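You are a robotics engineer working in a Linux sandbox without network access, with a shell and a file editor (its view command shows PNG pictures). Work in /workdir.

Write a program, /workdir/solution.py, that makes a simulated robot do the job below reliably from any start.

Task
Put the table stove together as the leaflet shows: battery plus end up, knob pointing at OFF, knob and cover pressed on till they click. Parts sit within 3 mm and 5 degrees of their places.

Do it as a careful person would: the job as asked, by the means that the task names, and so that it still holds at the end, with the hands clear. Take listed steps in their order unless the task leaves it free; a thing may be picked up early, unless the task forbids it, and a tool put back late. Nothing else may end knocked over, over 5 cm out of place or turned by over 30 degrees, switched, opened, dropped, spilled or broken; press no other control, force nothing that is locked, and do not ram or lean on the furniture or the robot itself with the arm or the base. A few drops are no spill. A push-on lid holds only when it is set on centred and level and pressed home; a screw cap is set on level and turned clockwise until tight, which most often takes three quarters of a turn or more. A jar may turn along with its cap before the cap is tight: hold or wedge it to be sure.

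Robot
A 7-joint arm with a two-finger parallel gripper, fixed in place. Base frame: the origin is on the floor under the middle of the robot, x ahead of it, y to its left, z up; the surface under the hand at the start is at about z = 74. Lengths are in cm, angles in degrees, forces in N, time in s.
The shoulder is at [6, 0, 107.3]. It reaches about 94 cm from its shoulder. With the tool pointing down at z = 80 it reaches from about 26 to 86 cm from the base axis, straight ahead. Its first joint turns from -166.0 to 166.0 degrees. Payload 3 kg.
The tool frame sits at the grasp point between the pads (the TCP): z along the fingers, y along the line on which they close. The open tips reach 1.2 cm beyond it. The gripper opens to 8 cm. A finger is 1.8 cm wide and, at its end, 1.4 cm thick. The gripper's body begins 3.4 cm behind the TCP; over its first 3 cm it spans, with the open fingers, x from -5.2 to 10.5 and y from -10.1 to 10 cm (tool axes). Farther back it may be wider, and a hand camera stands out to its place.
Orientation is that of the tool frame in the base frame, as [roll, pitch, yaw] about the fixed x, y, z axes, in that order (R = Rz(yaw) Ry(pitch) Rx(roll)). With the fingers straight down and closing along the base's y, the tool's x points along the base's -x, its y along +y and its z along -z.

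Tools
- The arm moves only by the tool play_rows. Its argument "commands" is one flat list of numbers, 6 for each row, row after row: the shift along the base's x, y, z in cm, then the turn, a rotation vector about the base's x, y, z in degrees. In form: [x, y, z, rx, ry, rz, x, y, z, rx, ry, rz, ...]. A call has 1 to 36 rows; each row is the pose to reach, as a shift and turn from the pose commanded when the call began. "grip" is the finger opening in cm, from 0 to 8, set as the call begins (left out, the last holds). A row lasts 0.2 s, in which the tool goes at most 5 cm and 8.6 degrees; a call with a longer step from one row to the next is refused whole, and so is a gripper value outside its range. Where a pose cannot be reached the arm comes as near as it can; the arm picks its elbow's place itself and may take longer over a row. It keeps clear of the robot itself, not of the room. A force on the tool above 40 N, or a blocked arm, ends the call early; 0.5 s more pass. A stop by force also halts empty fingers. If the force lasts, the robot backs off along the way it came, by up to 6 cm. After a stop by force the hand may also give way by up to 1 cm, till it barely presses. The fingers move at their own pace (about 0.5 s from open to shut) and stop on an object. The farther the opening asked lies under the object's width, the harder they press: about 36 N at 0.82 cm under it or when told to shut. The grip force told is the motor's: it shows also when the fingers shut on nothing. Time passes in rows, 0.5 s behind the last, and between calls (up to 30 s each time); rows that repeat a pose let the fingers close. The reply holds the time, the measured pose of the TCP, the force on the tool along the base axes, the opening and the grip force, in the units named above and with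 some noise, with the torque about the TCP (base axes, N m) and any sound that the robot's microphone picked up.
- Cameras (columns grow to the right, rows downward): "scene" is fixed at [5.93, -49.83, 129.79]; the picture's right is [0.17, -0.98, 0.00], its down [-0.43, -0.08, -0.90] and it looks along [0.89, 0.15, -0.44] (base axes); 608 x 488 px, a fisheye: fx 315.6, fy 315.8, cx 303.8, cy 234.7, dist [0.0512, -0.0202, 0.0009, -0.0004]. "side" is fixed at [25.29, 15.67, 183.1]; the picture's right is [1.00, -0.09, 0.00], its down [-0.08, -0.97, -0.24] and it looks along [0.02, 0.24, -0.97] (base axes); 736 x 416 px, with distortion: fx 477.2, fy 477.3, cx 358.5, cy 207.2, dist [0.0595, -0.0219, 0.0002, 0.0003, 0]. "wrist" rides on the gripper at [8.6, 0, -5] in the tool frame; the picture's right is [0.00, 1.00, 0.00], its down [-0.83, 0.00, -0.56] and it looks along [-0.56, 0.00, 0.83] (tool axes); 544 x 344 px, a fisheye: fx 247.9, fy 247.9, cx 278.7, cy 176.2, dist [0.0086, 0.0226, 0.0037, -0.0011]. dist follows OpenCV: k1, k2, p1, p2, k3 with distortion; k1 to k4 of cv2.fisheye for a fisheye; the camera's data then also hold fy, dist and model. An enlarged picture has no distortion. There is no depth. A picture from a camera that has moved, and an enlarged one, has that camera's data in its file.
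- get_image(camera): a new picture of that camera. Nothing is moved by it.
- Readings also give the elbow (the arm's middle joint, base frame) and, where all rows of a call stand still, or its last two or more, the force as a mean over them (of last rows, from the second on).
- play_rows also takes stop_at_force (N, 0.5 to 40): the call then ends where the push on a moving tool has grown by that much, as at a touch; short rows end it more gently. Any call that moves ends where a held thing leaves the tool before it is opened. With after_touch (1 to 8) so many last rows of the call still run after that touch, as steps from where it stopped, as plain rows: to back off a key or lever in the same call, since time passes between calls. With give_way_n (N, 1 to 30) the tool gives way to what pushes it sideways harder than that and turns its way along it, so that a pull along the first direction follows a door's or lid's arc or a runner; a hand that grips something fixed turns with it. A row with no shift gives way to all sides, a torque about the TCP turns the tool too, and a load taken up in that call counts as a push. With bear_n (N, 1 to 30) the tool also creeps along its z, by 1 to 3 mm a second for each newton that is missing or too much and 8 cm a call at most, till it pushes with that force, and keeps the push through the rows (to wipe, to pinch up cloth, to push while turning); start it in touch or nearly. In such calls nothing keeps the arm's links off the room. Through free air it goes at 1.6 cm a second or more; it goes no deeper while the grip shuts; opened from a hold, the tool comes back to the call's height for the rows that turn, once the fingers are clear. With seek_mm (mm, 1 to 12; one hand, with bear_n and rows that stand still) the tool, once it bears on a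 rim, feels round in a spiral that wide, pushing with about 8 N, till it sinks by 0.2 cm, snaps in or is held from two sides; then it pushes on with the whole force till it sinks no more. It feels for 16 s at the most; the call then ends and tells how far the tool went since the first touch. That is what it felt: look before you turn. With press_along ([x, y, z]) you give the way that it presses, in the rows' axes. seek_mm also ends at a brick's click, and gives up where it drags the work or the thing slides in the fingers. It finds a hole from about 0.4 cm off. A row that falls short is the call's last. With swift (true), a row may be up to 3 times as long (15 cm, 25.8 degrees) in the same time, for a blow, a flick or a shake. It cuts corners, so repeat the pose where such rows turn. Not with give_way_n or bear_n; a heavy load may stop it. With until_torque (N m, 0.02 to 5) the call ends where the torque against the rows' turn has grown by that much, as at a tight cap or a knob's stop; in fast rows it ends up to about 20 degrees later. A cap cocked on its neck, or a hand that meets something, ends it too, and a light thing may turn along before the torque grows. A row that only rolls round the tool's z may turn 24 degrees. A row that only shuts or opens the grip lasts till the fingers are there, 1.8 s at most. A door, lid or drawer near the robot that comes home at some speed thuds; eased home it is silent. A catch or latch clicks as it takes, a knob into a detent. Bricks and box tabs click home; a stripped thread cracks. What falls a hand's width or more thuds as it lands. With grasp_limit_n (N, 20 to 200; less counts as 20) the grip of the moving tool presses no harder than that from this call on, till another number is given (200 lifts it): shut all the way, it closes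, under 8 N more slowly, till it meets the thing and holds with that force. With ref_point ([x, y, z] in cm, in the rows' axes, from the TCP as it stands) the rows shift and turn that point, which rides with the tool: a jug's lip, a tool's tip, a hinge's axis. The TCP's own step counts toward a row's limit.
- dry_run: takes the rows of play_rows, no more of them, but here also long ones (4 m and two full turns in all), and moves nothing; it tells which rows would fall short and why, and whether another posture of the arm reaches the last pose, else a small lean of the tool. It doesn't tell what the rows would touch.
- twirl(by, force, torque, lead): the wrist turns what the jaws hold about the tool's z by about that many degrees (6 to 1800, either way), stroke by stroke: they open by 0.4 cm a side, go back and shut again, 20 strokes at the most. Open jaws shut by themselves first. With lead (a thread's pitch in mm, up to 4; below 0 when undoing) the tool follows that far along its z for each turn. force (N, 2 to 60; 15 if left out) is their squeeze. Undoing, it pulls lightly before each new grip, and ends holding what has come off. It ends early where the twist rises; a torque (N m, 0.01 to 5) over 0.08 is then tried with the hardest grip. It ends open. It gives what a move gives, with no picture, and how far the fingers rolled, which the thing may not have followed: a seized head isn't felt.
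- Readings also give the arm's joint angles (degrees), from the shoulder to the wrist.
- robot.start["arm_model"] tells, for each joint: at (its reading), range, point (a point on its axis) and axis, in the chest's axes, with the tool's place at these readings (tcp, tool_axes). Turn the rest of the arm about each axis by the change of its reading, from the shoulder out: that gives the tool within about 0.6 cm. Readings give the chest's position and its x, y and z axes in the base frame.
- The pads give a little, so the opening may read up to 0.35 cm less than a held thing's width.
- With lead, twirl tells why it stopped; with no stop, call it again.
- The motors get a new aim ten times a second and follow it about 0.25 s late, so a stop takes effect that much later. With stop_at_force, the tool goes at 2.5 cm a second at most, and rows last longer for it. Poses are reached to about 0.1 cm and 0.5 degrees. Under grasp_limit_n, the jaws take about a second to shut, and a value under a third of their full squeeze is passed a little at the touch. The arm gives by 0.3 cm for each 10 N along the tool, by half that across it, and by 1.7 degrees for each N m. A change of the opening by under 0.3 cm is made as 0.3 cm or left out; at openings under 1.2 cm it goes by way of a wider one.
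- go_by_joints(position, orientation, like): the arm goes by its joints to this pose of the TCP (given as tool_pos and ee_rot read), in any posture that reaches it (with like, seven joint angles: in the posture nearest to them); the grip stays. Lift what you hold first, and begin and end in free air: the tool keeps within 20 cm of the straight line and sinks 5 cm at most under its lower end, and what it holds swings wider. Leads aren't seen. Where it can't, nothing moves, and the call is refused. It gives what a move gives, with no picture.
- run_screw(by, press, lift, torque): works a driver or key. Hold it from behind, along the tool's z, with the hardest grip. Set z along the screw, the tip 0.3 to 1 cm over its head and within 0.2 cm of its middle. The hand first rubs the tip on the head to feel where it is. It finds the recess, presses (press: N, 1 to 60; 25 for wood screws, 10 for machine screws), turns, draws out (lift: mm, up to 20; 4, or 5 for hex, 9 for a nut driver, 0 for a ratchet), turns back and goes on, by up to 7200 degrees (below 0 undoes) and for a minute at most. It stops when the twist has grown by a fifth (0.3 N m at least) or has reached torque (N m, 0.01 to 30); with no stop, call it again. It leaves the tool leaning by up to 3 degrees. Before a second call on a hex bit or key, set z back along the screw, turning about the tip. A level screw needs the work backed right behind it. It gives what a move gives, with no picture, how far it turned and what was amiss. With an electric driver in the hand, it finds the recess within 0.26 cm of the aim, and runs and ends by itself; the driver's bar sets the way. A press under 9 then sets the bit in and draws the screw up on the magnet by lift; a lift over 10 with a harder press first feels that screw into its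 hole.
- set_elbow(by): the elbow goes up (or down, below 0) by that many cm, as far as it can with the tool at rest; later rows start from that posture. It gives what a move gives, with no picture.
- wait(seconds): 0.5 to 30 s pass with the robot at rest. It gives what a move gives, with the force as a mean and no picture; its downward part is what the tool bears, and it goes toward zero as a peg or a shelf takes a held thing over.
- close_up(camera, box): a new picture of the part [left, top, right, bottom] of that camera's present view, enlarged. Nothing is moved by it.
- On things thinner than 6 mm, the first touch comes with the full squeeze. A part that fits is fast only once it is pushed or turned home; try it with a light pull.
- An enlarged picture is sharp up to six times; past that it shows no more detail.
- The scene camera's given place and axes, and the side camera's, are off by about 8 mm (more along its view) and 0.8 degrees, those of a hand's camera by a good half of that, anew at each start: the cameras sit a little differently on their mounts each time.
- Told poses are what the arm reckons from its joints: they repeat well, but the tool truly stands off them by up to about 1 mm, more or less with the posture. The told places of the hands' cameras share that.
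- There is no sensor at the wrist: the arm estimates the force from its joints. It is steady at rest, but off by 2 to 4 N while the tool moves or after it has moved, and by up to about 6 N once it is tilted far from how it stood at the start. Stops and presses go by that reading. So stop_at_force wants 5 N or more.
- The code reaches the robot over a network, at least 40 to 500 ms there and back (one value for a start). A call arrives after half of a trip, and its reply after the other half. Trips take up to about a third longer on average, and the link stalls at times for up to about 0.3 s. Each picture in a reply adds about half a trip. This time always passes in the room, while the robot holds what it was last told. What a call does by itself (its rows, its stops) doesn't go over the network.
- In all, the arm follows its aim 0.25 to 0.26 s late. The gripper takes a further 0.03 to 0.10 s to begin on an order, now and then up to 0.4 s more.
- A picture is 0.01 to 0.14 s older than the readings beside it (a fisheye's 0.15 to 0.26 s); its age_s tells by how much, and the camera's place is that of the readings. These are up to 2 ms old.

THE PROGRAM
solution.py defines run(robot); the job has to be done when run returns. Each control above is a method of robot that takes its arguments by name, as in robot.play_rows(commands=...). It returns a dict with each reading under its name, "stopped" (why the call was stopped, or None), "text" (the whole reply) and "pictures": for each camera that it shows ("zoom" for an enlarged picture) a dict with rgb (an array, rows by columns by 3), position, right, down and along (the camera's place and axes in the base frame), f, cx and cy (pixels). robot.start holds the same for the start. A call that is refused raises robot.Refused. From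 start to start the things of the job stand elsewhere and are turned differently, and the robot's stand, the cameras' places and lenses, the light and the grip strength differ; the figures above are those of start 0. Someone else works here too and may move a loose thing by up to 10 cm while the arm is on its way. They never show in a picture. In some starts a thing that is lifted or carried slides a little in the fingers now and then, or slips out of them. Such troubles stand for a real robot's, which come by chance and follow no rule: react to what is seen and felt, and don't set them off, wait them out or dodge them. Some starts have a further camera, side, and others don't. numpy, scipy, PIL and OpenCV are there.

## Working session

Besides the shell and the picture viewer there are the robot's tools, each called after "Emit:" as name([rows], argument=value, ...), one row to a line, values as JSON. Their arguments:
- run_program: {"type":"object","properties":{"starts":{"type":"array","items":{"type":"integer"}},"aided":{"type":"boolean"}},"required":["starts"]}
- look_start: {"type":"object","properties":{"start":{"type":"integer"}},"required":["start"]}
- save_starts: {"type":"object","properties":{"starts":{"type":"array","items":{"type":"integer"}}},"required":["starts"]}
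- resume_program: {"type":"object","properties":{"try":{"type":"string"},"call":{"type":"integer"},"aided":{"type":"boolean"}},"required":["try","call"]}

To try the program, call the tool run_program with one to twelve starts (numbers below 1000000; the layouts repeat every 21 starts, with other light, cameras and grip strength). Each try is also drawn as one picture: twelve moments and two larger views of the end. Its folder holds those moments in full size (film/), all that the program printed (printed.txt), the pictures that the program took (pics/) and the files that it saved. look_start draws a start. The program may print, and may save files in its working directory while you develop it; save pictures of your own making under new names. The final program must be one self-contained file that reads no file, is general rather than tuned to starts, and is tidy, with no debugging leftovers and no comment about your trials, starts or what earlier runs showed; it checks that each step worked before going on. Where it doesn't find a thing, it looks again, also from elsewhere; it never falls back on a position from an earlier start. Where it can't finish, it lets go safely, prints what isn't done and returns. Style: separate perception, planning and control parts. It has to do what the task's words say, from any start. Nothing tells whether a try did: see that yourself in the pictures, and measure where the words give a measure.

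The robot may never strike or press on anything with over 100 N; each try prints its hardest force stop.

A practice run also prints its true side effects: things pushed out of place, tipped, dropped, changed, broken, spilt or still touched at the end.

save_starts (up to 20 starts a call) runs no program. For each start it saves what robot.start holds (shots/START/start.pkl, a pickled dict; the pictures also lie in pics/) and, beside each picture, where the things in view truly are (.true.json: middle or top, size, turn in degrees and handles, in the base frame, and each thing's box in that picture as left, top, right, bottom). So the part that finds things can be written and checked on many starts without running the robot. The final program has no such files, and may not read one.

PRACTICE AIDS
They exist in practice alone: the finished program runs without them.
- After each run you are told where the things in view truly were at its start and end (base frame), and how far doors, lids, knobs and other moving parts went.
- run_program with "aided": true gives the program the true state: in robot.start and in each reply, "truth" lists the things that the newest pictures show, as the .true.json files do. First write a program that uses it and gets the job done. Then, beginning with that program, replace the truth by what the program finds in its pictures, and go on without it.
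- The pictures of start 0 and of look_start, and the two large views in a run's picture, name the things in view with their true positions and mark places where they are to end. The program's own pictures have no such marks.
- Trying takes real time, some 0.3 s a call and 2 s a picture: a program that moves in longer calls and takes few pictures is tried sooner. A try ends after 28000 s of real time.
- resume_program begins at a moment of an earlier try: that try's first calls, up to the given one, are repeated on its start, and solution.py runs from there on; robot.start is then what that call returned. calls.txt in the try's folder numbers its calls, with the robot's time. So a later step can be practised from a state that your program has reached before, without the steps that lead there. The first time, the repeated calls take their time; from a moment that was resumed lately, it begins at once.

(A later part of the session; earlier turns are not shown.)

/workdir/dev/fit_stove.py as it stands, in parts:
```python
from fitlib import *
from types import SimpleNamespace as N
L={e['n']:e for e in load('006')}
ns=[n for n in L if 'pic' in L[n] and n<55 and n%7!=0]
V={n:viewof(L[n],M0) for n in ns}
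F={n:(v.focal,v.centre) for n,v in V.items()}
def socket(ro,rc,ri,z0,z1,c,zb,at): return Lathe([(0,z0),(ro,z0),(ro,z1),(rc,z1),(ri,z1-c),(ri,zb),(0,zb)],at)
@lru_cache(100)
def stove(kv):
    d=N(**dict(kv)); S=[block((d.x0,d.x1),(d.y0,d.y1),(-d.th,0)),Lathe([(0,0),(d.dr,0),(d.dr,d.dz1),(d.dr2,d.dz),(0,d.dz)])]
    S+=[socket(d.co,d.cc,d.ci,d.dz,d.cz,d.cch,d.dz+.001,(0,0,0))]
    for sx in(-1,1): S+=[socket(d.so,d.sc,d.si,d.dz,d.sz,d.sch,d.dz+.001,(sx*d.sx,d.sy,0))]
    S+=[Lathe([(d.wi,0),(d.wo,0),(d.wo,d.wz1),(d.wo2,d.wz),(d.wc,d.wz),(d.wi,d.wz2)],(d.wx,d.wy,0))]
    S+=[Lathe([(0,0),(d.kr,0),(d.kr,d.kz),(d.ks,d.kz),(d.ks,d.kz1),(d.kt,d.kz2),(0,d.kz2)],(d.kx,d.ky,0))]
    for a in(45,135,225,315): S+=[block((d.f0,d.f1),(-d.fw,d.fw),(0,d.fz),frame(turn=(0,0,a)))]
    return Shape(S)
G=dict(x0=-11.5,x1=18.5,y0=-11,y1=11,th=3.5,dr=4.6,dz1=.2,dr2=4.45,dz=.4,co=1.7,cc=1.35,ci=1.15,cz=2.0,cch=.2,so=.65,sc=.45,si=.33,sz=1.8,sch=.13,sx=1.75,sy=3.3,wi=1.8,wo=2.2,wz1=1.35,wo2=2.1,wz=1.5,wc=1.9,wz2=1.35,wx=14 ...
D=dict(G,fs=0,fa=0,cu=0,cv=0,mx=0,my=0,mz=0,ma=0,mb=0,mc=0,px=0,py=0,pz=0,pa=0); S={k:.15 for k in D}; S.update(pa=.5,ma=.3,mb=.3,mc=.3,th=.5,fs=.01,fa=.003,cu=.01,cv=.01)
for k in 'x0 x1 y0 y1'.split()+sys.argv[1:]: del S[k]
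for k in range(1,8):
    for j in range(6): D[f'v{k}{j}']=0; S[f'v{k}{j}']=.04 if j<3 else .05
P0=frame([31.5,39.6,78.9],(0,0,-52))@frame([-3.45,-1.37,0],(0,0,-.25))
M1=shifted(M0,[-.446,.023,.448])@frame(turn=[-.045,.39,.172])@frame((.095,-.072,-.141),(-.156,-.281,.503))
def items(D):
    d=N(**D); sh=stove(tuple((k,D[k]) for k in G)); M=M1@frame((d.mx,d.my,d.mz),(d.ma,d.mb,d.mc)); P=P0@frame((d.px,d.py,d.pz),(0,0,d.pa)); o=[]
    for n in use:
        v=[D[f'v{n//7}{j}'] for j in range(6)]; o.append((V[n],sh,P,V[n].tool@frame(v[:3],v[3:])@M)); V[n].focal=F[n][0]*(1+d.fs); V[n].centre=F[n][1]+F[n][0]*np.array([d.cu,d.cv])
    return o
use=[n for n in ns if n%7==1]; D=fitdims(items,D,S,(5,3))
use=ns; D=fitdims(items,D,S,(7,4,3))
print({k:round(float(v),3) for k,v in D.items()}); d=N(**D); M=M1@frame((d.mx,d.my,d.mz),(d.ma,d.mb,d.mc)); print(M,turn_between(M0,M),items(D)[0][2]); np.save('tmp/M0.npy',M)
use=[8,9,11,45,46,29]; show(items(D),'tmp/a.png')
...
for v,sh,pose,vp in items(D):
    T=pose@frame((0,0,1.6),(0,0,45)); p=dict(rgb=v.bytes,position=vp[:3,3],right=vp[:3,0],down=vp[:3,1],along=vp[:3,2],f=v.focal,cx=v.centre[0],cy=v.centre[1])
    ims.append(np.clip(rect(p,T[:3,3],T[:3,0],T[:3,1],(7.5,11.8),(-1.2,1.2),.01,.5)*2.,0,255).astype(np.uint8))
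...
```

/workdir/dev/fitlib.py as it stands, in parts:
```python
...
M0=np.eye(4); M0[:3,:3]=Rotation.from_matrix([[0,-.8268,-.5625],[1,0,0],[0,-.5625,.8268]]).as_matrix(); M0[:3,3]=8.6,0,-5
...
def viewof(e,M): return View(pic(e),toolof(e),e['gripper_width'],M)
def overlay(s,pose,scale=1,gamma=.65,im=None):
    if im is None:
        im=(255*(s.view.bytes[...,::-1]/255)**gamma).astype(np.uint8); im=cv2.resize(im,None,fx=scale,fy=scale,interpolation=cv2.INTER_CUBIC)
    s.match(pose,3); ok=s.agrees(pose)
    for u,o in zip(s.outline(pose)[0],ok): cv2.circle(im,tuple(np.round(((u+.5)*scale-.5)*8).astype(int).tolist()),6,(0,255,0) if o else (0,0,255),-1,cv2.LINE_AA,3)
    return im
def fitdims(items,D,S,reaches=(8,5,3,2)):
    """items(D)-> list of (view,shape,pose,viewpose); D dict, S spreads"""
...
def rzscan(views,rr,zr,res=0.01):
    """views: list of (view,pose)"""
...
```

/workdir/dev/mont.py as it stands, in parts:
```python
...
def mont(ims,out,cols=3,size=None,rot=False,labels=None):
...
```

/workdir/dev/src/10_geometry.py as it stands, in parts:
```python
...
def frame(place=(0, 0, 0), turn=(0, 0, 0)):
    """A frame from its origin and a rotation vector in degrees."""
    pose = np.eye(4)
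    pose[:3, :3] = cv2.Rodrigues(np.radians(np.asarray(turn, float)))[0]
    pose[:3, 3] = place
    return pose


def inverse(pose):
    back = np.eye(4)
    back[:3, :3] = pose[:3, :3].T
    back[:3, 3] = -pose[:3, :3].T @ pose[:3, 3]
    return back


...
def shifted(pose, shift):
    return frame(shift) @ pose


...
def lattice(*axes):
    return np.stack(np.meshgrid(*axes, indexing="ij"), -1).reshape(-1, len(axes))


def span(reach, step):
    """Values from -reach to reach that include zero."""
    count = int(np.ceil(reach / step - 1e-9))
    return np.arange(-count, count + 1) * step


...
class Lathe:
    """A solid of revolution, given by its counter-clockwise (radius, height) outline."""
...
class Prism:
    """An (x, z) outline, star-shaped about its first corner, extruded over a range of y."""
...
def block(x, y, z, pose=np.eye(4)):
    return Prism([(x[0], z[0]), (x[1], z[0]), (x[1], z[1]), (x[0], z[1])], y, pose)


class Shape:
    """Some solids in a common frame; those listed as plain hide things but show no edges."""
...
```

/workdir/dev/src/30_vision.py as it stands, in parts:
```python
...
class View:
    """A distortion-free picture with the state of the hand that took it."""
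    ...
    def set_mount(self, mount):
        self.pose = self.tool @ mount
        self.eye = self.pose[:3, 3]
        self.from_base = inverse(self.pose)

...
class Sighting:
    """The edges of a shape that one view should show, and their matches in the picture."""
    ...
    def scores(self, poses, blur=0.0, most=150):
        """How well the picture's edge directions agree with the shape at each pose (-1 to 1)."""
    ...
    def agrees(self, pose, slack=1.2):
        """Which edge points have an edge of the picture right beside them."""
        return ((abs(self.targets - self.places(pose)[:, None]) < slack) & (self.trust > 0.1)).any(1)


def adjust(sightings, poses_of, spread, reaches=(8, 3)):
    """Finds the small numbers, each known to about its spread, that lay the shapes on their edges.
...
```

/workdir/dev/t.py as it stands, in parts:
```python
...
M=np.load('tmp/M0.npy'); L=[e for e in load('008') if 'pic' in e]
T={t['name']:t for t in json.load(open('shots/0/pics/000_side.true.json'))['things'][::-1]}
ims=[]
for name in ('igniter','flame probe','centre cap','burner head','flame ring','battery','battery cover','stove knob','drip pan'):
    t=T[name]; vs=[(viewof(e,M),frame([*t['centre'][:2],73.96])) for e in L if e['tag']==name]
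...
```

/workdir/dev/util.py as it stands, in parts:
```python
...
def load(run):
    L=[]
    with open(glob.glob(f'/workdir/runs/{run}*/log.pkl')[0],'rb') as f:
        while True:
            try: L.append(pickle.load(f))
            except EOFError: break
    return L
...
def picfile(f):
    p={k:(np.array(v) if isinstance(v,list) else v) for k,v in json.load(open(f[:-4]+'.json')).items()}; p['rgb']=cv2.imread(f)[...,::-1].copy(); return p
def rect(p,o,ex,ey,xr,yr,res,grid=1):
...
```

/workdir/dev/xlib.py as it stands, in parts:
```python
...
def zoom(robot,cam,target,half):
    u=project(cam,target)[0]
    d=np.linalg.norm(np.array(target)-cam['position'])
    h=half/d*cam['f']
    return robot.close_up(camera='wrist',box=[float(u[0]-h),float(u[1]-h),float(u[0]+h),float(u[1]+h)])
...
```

View /workdir/tmp/a.png

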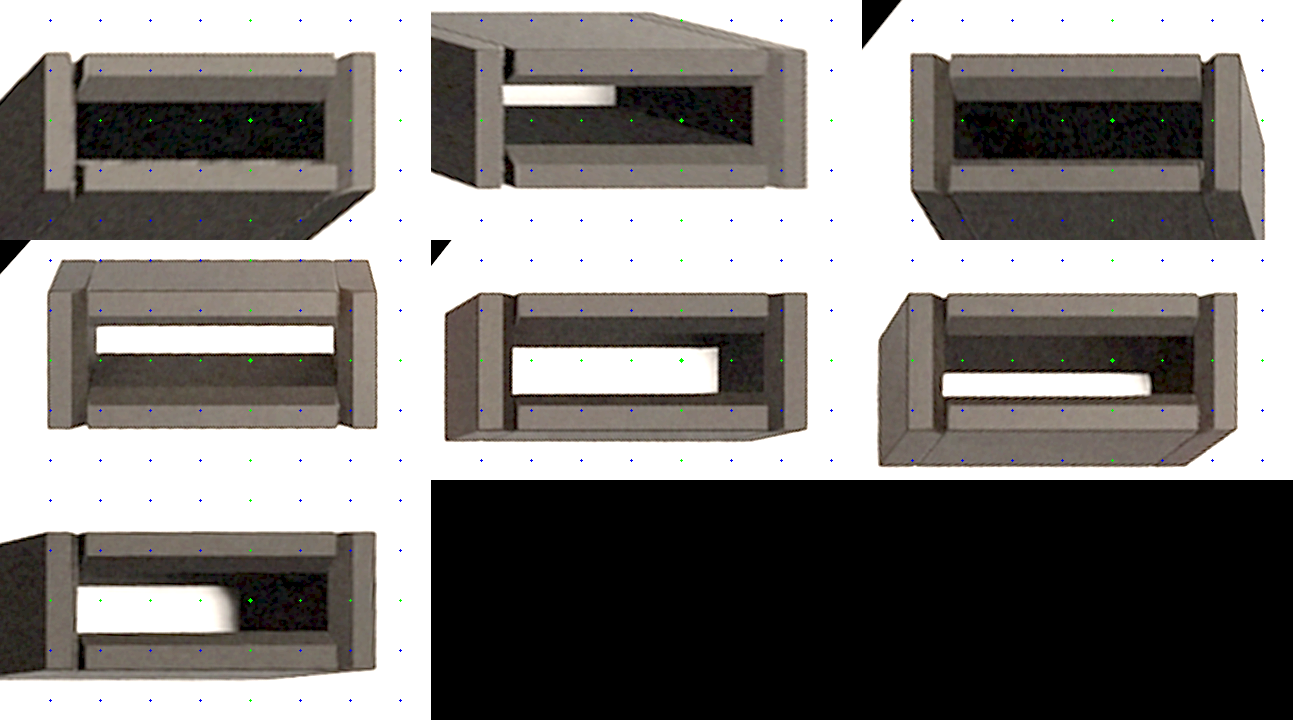

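View /workdir/tmp/b.png

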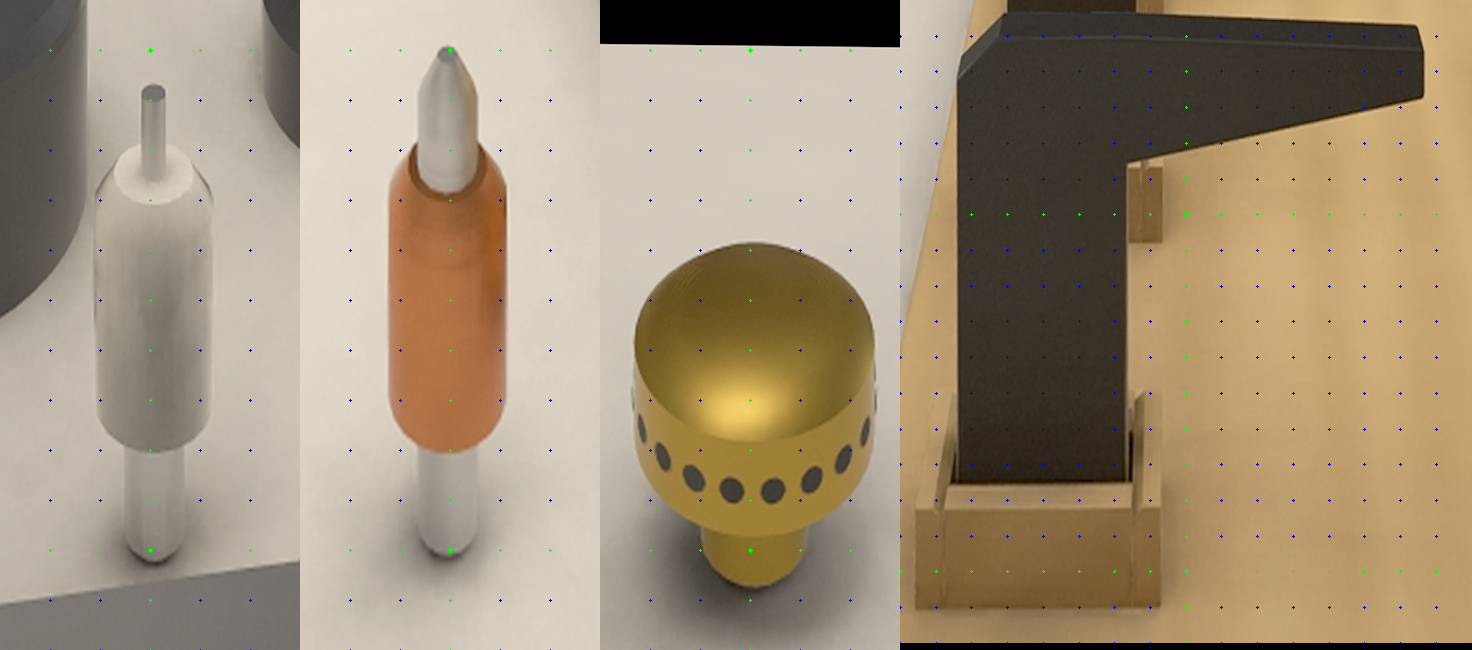

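```bash
cd /workdir; cat > dev/fit_parts.py <<'E'
from fitlib import *
M=np.load('tmp/M0.npy'); L=[e for e in load('008') if 'pic' in e]
T={t['name']:t for t in json.load(open('shots/0/pics/000_side.true.json'))['things'][::-1]}
old=dict(zip(['igniter','flame probe','burner head','flame ring','centre cap','drip pan','battery','battery cover'],sorted(glob.glob('runs/005_start0/pics/*zoom.png'))[12:]))
def oldview(f):
    p=picfile(f); Rc=np.array([[0.00052,-0.82718,-0.56194],[0.99999,0.00052,0.00014],[0.00018,-0.56199,0.8272]]); R=Rotation.from_matrix(np.c_[p['right'],p['down'],p['along']]@Rc.T).as_matrix()
    t=np.eye(4); t[:3,:3]=R; t[:3,3]=p['position']-R@[8.631,.006,-5.056]-[.2,.01,-.135]; return View(p,t,8,M)
PR={'igniter':[(0,0),(0.2,0),(0.3,0.12),(0.3,1.4),(0.6,1.4),(0.6,3.4),(0.4,3.7),(0.12,3.7),(0.12,4.5),(0,4.5)],
'flame probe':[(0,0),(0.2,0),(0.3,0.12),(0.3,1.4),(0.6,1.4),(0.6,3.4),(0.4,3.7),(0.3,3.7),(0.3,4.4),(0.1,4.8),(0,4.8)],
'centre cap':[(0,0),(0.45,0),(0.55,.1),(0.55,1.0),(1.2,1.0),(1.2,1.95),(0.8,2.25),(0,2.35)],
'burner head':[(0,0),(0.95,0),(1.1,.15),(1.1,1.6),(2.7,1.9),(2.7,3.3),(1.4,3.3),(1.4,4.45),(1.25,4.6),(0.72,4.6),(0.6,4.45),(0.6,3.6),(0,3.6)],
'flame ring':[(1.45,0.15),(1.6,0),(2.9,0),(2.9,1.0),(2.6,1.3),(1.45,1.3)],
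'drip pan':[(4.65,0),(7.45,0),(7.45,2),(7.15,2),(7.15,0.3),(4.65,0.3)],
'battery':[(0,0),(1.55,0),(1.65,.1),(1.65,5.9),(1.55,6.0),(0.45,6.0),(0.45,6.15),(0,6.15)],
'battery cover':[(0,0),(2.5,0),(2.5,2.7),(2.3,2.9),(0,2.9)],'stove knob':[(0,0),(2,0),(2,1.2),(0,1.2)]}
ims=[]
for name,pr in PR.items():
    vs=[viewof(e,M) for e in L if e['tag']==name]+([oldview(old[name])] if name in old else []); sh=Shape([Lathe(pr)]); P=frame([*T[name]['centre'][:2],73.96]); out=[]
    for v in vs:
        s=Sighting(v,sh,P); g=lattice(span(.3,.01),span(.3,.01),[0]); poses=np.tile(P,(len(g),1,1)); poses[:,:3,3]+=g; P1=poses[s.scores(poses,1).argmax()]
        f=lambda x:[shifted(P1,x)]; x=adjust([s],f,[.1,.1,.01],(4,3)); P2=f(x)[0]; out.append((v,P2)); print(name,P2[:3,3]-P[:3,3],s.agrees(P2).mean())
    ims.append(overlay(s,P2))
    pr=np.array(pr); print(name,sorted(rzscan(out,(max(.08,pr[:,0].min()-.3),pr[:,0].max()+.2),(-.2,pr[:,1].max()+.2),.01 if name!='drip pan' else .02),key=lambda t:t[1]))
mont(ims,'tmp/a.png',3,rot=True)
E
python3 dev/fit_parts.py
```

```text
igniter [ 0.021 -0.102  0.   ] 0.6258992805755396
igniter [-0.004 -0.091  0.001] 0.579136690647482
igniter [-0.028 -0.066 -0.001] 0.6245210727969349
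igniter [ 0.018 -0.11  -0.   ] 0.652027027027027
igniter [(0.29, -0.02, 0.34), (0.53, -0.01, 0.14), (0.28, 0.09, 0.23), (0.57, 1.4, 0.25), (0.08, 3.53, 0.12), (0.4, 3.7, 0.49), (0.14, 3.7, 0.27), (0.12, 4.5, 0.52)]
flame probe [ 0.11  -0.135 -0.001] 0.7711864406779662
flame probe [ 0.062 -0.125 -0.001] 0.7782805429864253
flame probe [ 0.027 -0.136 -0.002] 0.75
flame probe [(0.51, -0.13, 0.22), (0.29, -0.06, 0.28), (0.32, 0.15, 0.22), (0.42, 0.31, 0.14), (0.59, 1.43, 0.47), (0.57, 2.4, 0.12), (0.11, 3.34, 0.13), (0.6, 3.37, 0.3), (0.39, 3.69, 0.27), (0.3, 3.71, 0.39), (0.3, 4.37, 0.22), (0.08, 4.8, 0.54)]
centre cap [ 0.1   -0.249  0.001] 0.48493975903614456
centre cap [-0.156  0.156 -0.   ] 0.4954954954954955
centre cap [ 0.321 -0.005  0.001] 0.48097826086956524
centre cap [(1.16, -0.18, 0.25), (0.52, -0.11, 0.43), (0.13, 0.35, 0.25), (0.89, 0.71, 0.17), (1.21, 1.02, 0.46), (0.19, 1.22, 0.16), (1.22, 1.3, 0.17), (0.66, 1.43, 0.23), (0.53, 1.5, 0.27), (0.75, 1.5, 0.23), (1.22, 1.92, 0.77), (1.1, 2.02, 0.36)]
burner head [ 0.03  -0.011  0.004] 0.5668016194331984
burner head [-0.007  0.009  0.001] 0.5141700404858299
burner head [0.014 0.    0.012] 0.843042071197411
burner head [0.007 0.024 0.004] 0.5280898876404494
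burner head [(1.07, 0.11, 0.31), (2.69, 2.08, 0.3), (2.7, 3.4, 0.67), (1.41, 3.4, 0.39), (1.27, 4.35, 0.39), (0.72, 4.39, 0.4), (1.41, 4.46, 0.58), (0.59, 4.48, 0.66), (0.72, 4.6, 0.83), (1.25, 4.6, 0.79), (0.59, 4.68, 0.28), (1.38, 4.69, 0.27)]
flame ring [ 0.077 -0.029  0.01 ] 0.9027946537059538
flame ring [ 0.048 -0.073  0.024] 0.8871359223300971
flame ring [ 0.019 -0.077  0.001] 0.8934659090909091
flame ring [(1.66, -0.04, 0.3), (2.9, 0.0, 0.42), (1.41, 0.17, 0.31), (1.31, 0.25, 0.35), (1.15, 0.34, 0.28), (2.57, 0.7, 0.14), (2.11, 0.89, 0.17), (2.9, 1.0, 0.61), (3.09, 1.0, 0.2), (2.6, 1.3, 0.84), (1.47, 1.3, 0.76), (1.21, 1.48, 0.21)]
drip pan [ 0.025 -0.    -0.001] 0.724609375
drip pan [ 0.009 -0.017  0.002] 0.656891495601173
drip pan [ 0.022 -0.066  0.009] 0.5500467726847521
drip pan [ 0.004 -0.028 -0.006] 0.7152847152847153
drip pan [(7.17, -0.2, 0.37), (7.41, -0.04, 0.48), (7.11, -0.0, 0.4), (4.57, 0.06, 0.79), (4.71, 0.28, 0.9), (7.05, 0.28, 0.5), (7.35, 0.36, 0.3), (6.85, 0.48, 0.45), (7.45, 0.6, 0.31), (7.61, 0.9, 0.32), (7.45, 2.0, 0.91), (7.15, 2.0, 0.84)]
battery [ 0.063 -0.101  0.01 ] 0.8989690721649485
battery [ 0.038 -0.061  0.017] 0.885480572597137
battery [(1.62, 0.06, 0.46), (1.64, 0.16, 0.46), (1.65, 4.33, 0.4), (0.19, 5.17, 0.2), (0.87, 5.39, 0.16), (1.68, 5.83, 0.45), (1.76, 5.88, 0.44), (1.66, 5.92, 0.75), (0.45, 6.0, 0.41), (1.54, 6.01, 0.73), (0.43, 6.15, 0.33), (1.0, 6.26, 0.17)]
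battery cover [-0.044 -0.068  0.   ] 0.8871527777777778
battery cover [-0.106 -0.064 -0.003] 0.9341421143847487
battery cover [-0.043 -0.043  0.004] 0.8868686868686869
battery cover [(2.48, -0.03, 0.4), (2.51, 2.5, 0.13), (2.5, 2.71, 0.63), (2.3, 2.9, 0.65)]
stove knob [ 0.009 -0.094  0.003] 0.8011695906432749
stove knob [-0.003 -0.102 -0.003] 0.7543859649122807
stove knob [-0.004 -0.078  0.003] 0.8219584569732937
stove knob [-0.002 -0.093  0.004] 0.8217821782178217
stove knob [(2.08, -0.06, 0.2), (2.0, -0.01, 0.35), (2.08, 0.41, 0.15), (2.07, 0.59, 0.16), (2.0, 1.2, 0.68)]
```

View /workdir/tmp/a.png

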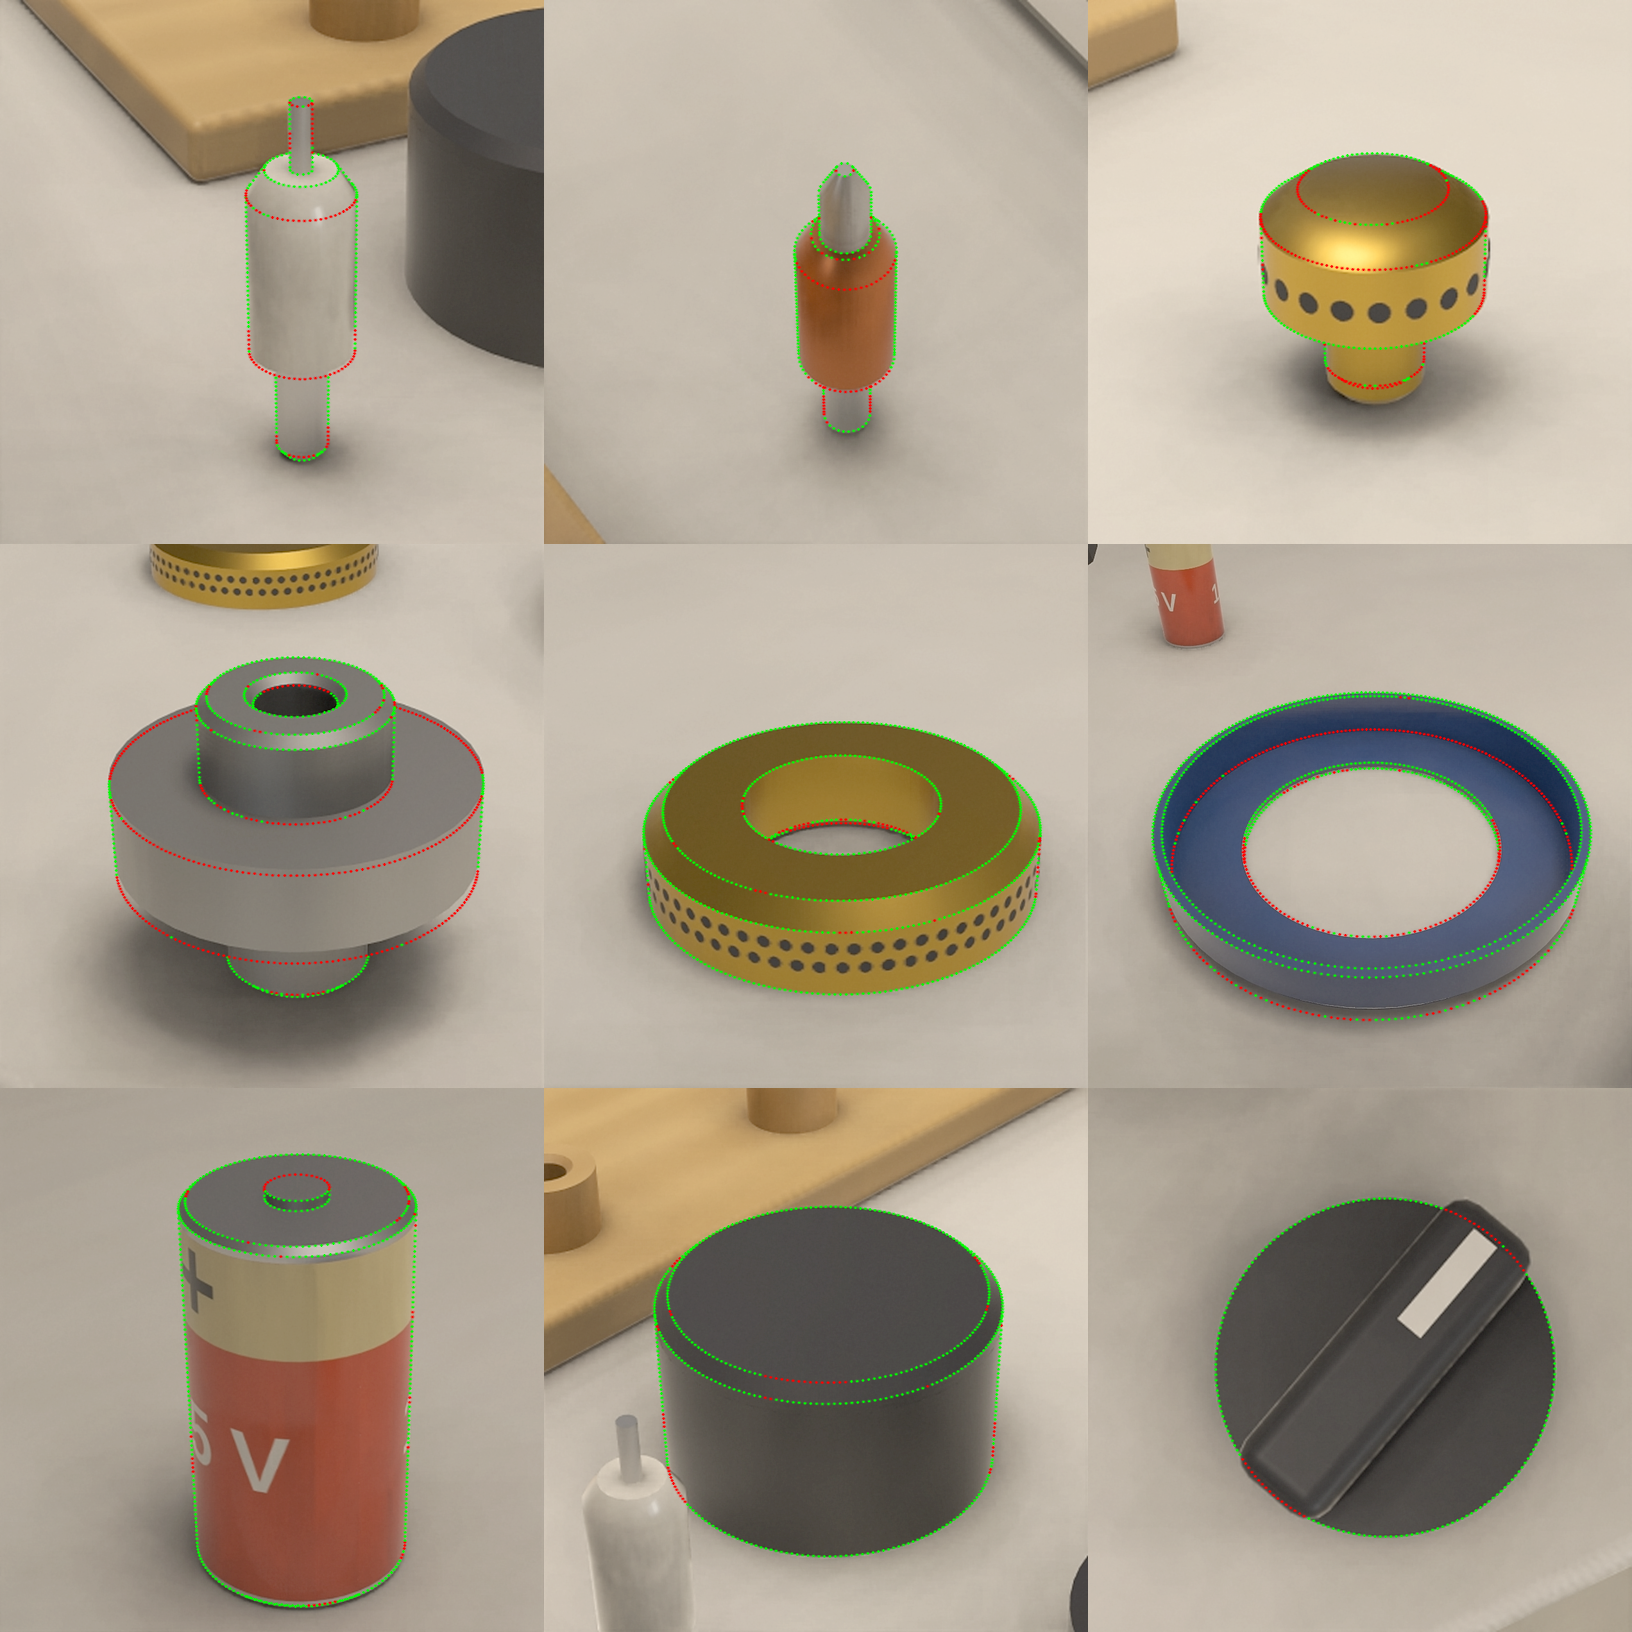

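```bash
cd /workdir; python3 - <<'E'
s=open('dev/fit_parts.py').read()
s=s[:s.index("PR={")]+'''
from types import SimpleNamespace as N
def lat(f): return lambda d: Shape([Lathe(f(d))])
MOD={'igniter':(lat(lambda d:[(0,0),(d.a,0),(d.b,d.c),(d.b,d.e),(d.f,d.e),(d.f,d.g),(0.4,3.7),(d.h,3.7),(d.h,4.5),(0,4.5)]),dict(a=.2,b=.3,c=.12,e=1.42,f=.6,g=3.4,h=.12)),
'flame probe':(lat(lambda d:[(0,0),(d.a,0),(d.b,d.c),(d.b,d.e),(d.f,d.e),(d.f,d.g),(0.4,3.7),(.3,3.7),(.3,d.i),(d.h,4.8),(0,4.8)]),dict(a=.2,b=.3,c=.12,e=1.42,f=.6,g=3.4,h=.08,i=4.35)),
'centre cap':(lat(lambda d:[(0,0),(d.a,0),(d.b,d.c),(d.b,d.e),(1.2,d.e),(1.2,d.g),(d.h,d.i),(0,2.35)]),dict(a=.43,b=.55,c=.12,e=1.2,g=2.05,h=.6,i=2.3)),
'burner head':(lat(lambda d:[(0,0),(d.a,0),(d.b,d.c),(d.b,1.6),(d.h,1.6),(2.7,d.e),(2.7,3.4),(1.4,3.4),(1.4,4.45),(1.25,4.6),(0.72,4.6),(d.f,d.g),(d.f,3.4),(0,3.4)]),dict(a=.95,b=1.1,c=.15,e=2.1,f=.59,g=4.47,h=1.8)),
'drip pan':(lat(lambda d:[(d.a,0),(d.b,0),(d.c,d.e),(d.c,2),(d.f,2),(d.f,d.g),(d.h,d.i),(d.j,d.i)]),dict(a=4.72,b=7.0,c=7.45,e=.6,f=7.15,g=.6,h=7.0,i=.28,j=4.7)),
'stove knob':(lambda d:Shape([Lathe([(0,0),(2,0),(2,1.2),(0,1.2)]),block((-d.a,d.a),(-d.b,d.b),(1.2,d.c)),block((d.e,d.f),(-d.g,d.g),(d.h-.002,d.h))]),dict(a=1.85,b=.5,c=2.75,e=.45,f=1.75,g=.15,h=2.81)),
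'support fin':(lambda d:Shape([Prism([(1.2,d.a),(d.b,d.c),(d.b,7.4),(d.e,7.4),(-1.2,d.f),(-1.2,0),(1.2,0)],(-d.g,d.g))],[block((-1.65,1.65),(-.7,.7),(0,1.4))]),dict(a=5.7,b=5.4,c=6.8,e=-.6,f=6.8,g=.25)),
'parts stand':(lambda d:Shape([block((-7.5,7.5),(-10,10),(0,1))]+[block((d.a-d.b,d.a+d.b),(y-d.c,y+d.c),(1,2.4)) for y in(-7.5,-2.5,2.5,7.5)]+[Lathe([(ri,1),(r,1),(r,z),(ri+.13,z),(ri,z-.13)],(d.e,y,0)) for y,r,ri,z in((-d.f,d.g,.36,d.z),(0,d.g,.36,d.z),(d.f,d.h,.6,d.w))],[Prism([(1.2,5.7),(5.4,6.8),(5.4,7.4),(-1.2,7.4),(-1.2,0),(1.2,0)],(-.3,.3),frame((d.a,y,1))) for y in(-7.5,-2.5,2.5,7.5)]),dict(a=-4.7,b=1.7,c=.7,e=4.5,f=5.5,g=.8,h=1.0,z=2.1,w=1.9))}
ims=[]
for name in sys.argv[1:] or MOD:
    fn,G=MOD[name]
    vs=[viewof(e,M) for e in L if e['tag']==name]+([oldview(old[name])] if name in old else []); P=frame([*T[name]['centre'][:2],73.96])@frame([0.02,-.07,0])
    if name=='stove knob': P=P@frame(turn=(0,0,-21))
    if name=='parts stand': P=P@frame(turn=(0,0,225))
    if name=='support fin': P=P@frame((0,0,1),(0,0,225))@frame((-2.15,0,0),(0,1.5,0))
    D=dict(G,x=0,y=0,yaw=0,pit=0,rol=0); S={k:.08 for k in D}; S.update(yaw=.5,pit=1 if 'fin' in name else .001,rol=1 if 'fin' in name else .001)
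    for k in range(len(vs)):
        for j in range(3): D[f'v{k}{j}']=0; S[f'v{k}{j}']=.02
    def items(D):
        d=N(**D); sh=fn(d)
        return [(v,sh,P@frame((d.x,d.y,0),(d.rol,d.pit,d.yaw if name in('stove knob','parts stand','support fin') else 0)),shifted(v.tool@M,[D[f'v{k}{j}'] for j in range(3)])) for k,v in enumerate(vs)]
    D=fitdims(items,D,{k:v for k,v in S.items() if k not in G or name=='parts stand' and k in 'aef'},(12,6)); D=fitdims(items,D,S,(6,3,3))
    print(name,{k:round(float(v),3) for k,v in D.items() if k[0]!='v'})
    for v,sh,pose,vp in items(D)[:1 if name!='stove knob' else 2]: v.set_mount(inverse(v.tool)@vp); ims.append(overlay(Sighting(v,sh,pose),pose))
mont(ims,'tmp/a.png',3,rot=True)
'''
open('dev/fit_parts2.py','w').write(s)
E
python3 dev/fit_parts2.py | grep '{'
cat > dev/t.py <<'E'
from fitlib import *
M=np.load('tmp/M0.npy'); L={e['n']:e for e in load('006')}; ims=[]
for n in (61,65):
    v=viewof(L[n],M); vp=M; p=dict(rgb=v.bytes,position=vp[:3,3],right=vp[:3,0],down=vp[:3,1],along=vp[:3,2],f=v.focal,cx=v.centre[0],cy=v.centre[1])
    ims.append(rect(p,[.88,0,0],Y,-Z,(-5.5,5.5),(-1.5,4),.0125,.5))
mont(ims,'tmp/b.png',2)
E
python3 dev/t.py
```

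```text
igniter {'a': 0.205, 'b': 0.298, 'c': 0.105, 'e': 1.419, 'f': 0.58, 'g': 3.429, 'h': 0.122, 'x': -0.011, 'y': -0.016, 'yaw': 0.0, 'pit': 0.0, 'rol': -0.0}
flame probe {'a': 0.2, 'b': 0.3, 'c': 0.105, 'e': 1.43, 'f': 0.597, 'g': 3.371, 'h': 0.099, 'i': 4.378, 'x': 0.047, 'y': -0.063, 'yaw': 0.0, 'pit': 0.0, 'rol': -0.0}
centre cap {'a': 0.451, 'b': 0.523, 'c': 0.077, 'e': 1.187, 'g': 2.073, 'h': 0.6, 'i': 2.3, 'x': -0.073, 'y': 0.039, 'yaw': 0.0, 'pit': 0.0, 'rol': 0.0}
burner head {'a': 0.942, 'b': 1.074, 'c': 0.123, 'e': 2.094, 'f': 0.596, 'g': 4.477, 'h': 1.8, 'x': -0.011, 'y': 0.068, 'yaw': 0.0, 'pit': -0.0, 'rol': -0.0}
drip pan {'a': 4.731, 'b': 7.0, 'c': 7.445, 'e': 0.604, 'f': 7.14, 'g': 0.6, 'h': 7.042, 'i': 0.297, 'j': 4.693, 'x': -0.003, 'y': 0.036, 'yaw': 0.0, 'pit': 0.0, 'rol': -0.0}
stove knob {'a': 1.882, 'b': 0.472, 'c': 2.754, 'e': 0.396, 'f': 1.708, 'g': 0.167, 'h': 2.842, 'x': -0.014, 'y': -0.02, 'yaw': 0.387, 'pit': -0.0, 'rol': 0.0}
support fin {'a': 5.697, 'b': 5.357, 'c': 6.668, 'e': -0.665, 'f': 6.837, 'g': 0.244, 'x': 0.013, 'y': 0.021, 'yaw': 0.203, 'pit': -0.625, 'rol': 0.056}
parts stand {'a': -4.816, 'b': 1.681, 'c': 0.71, 'e': 4.838, 'f': 5.829, 'g': 0.796, 'h': 1.036, 'z': 2.048, 'w': 1.889, 'x': 0.033, 'y': -0.022, 'yaw': 0.285, 'pit': 0.0, 'rol': -0.0}
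```

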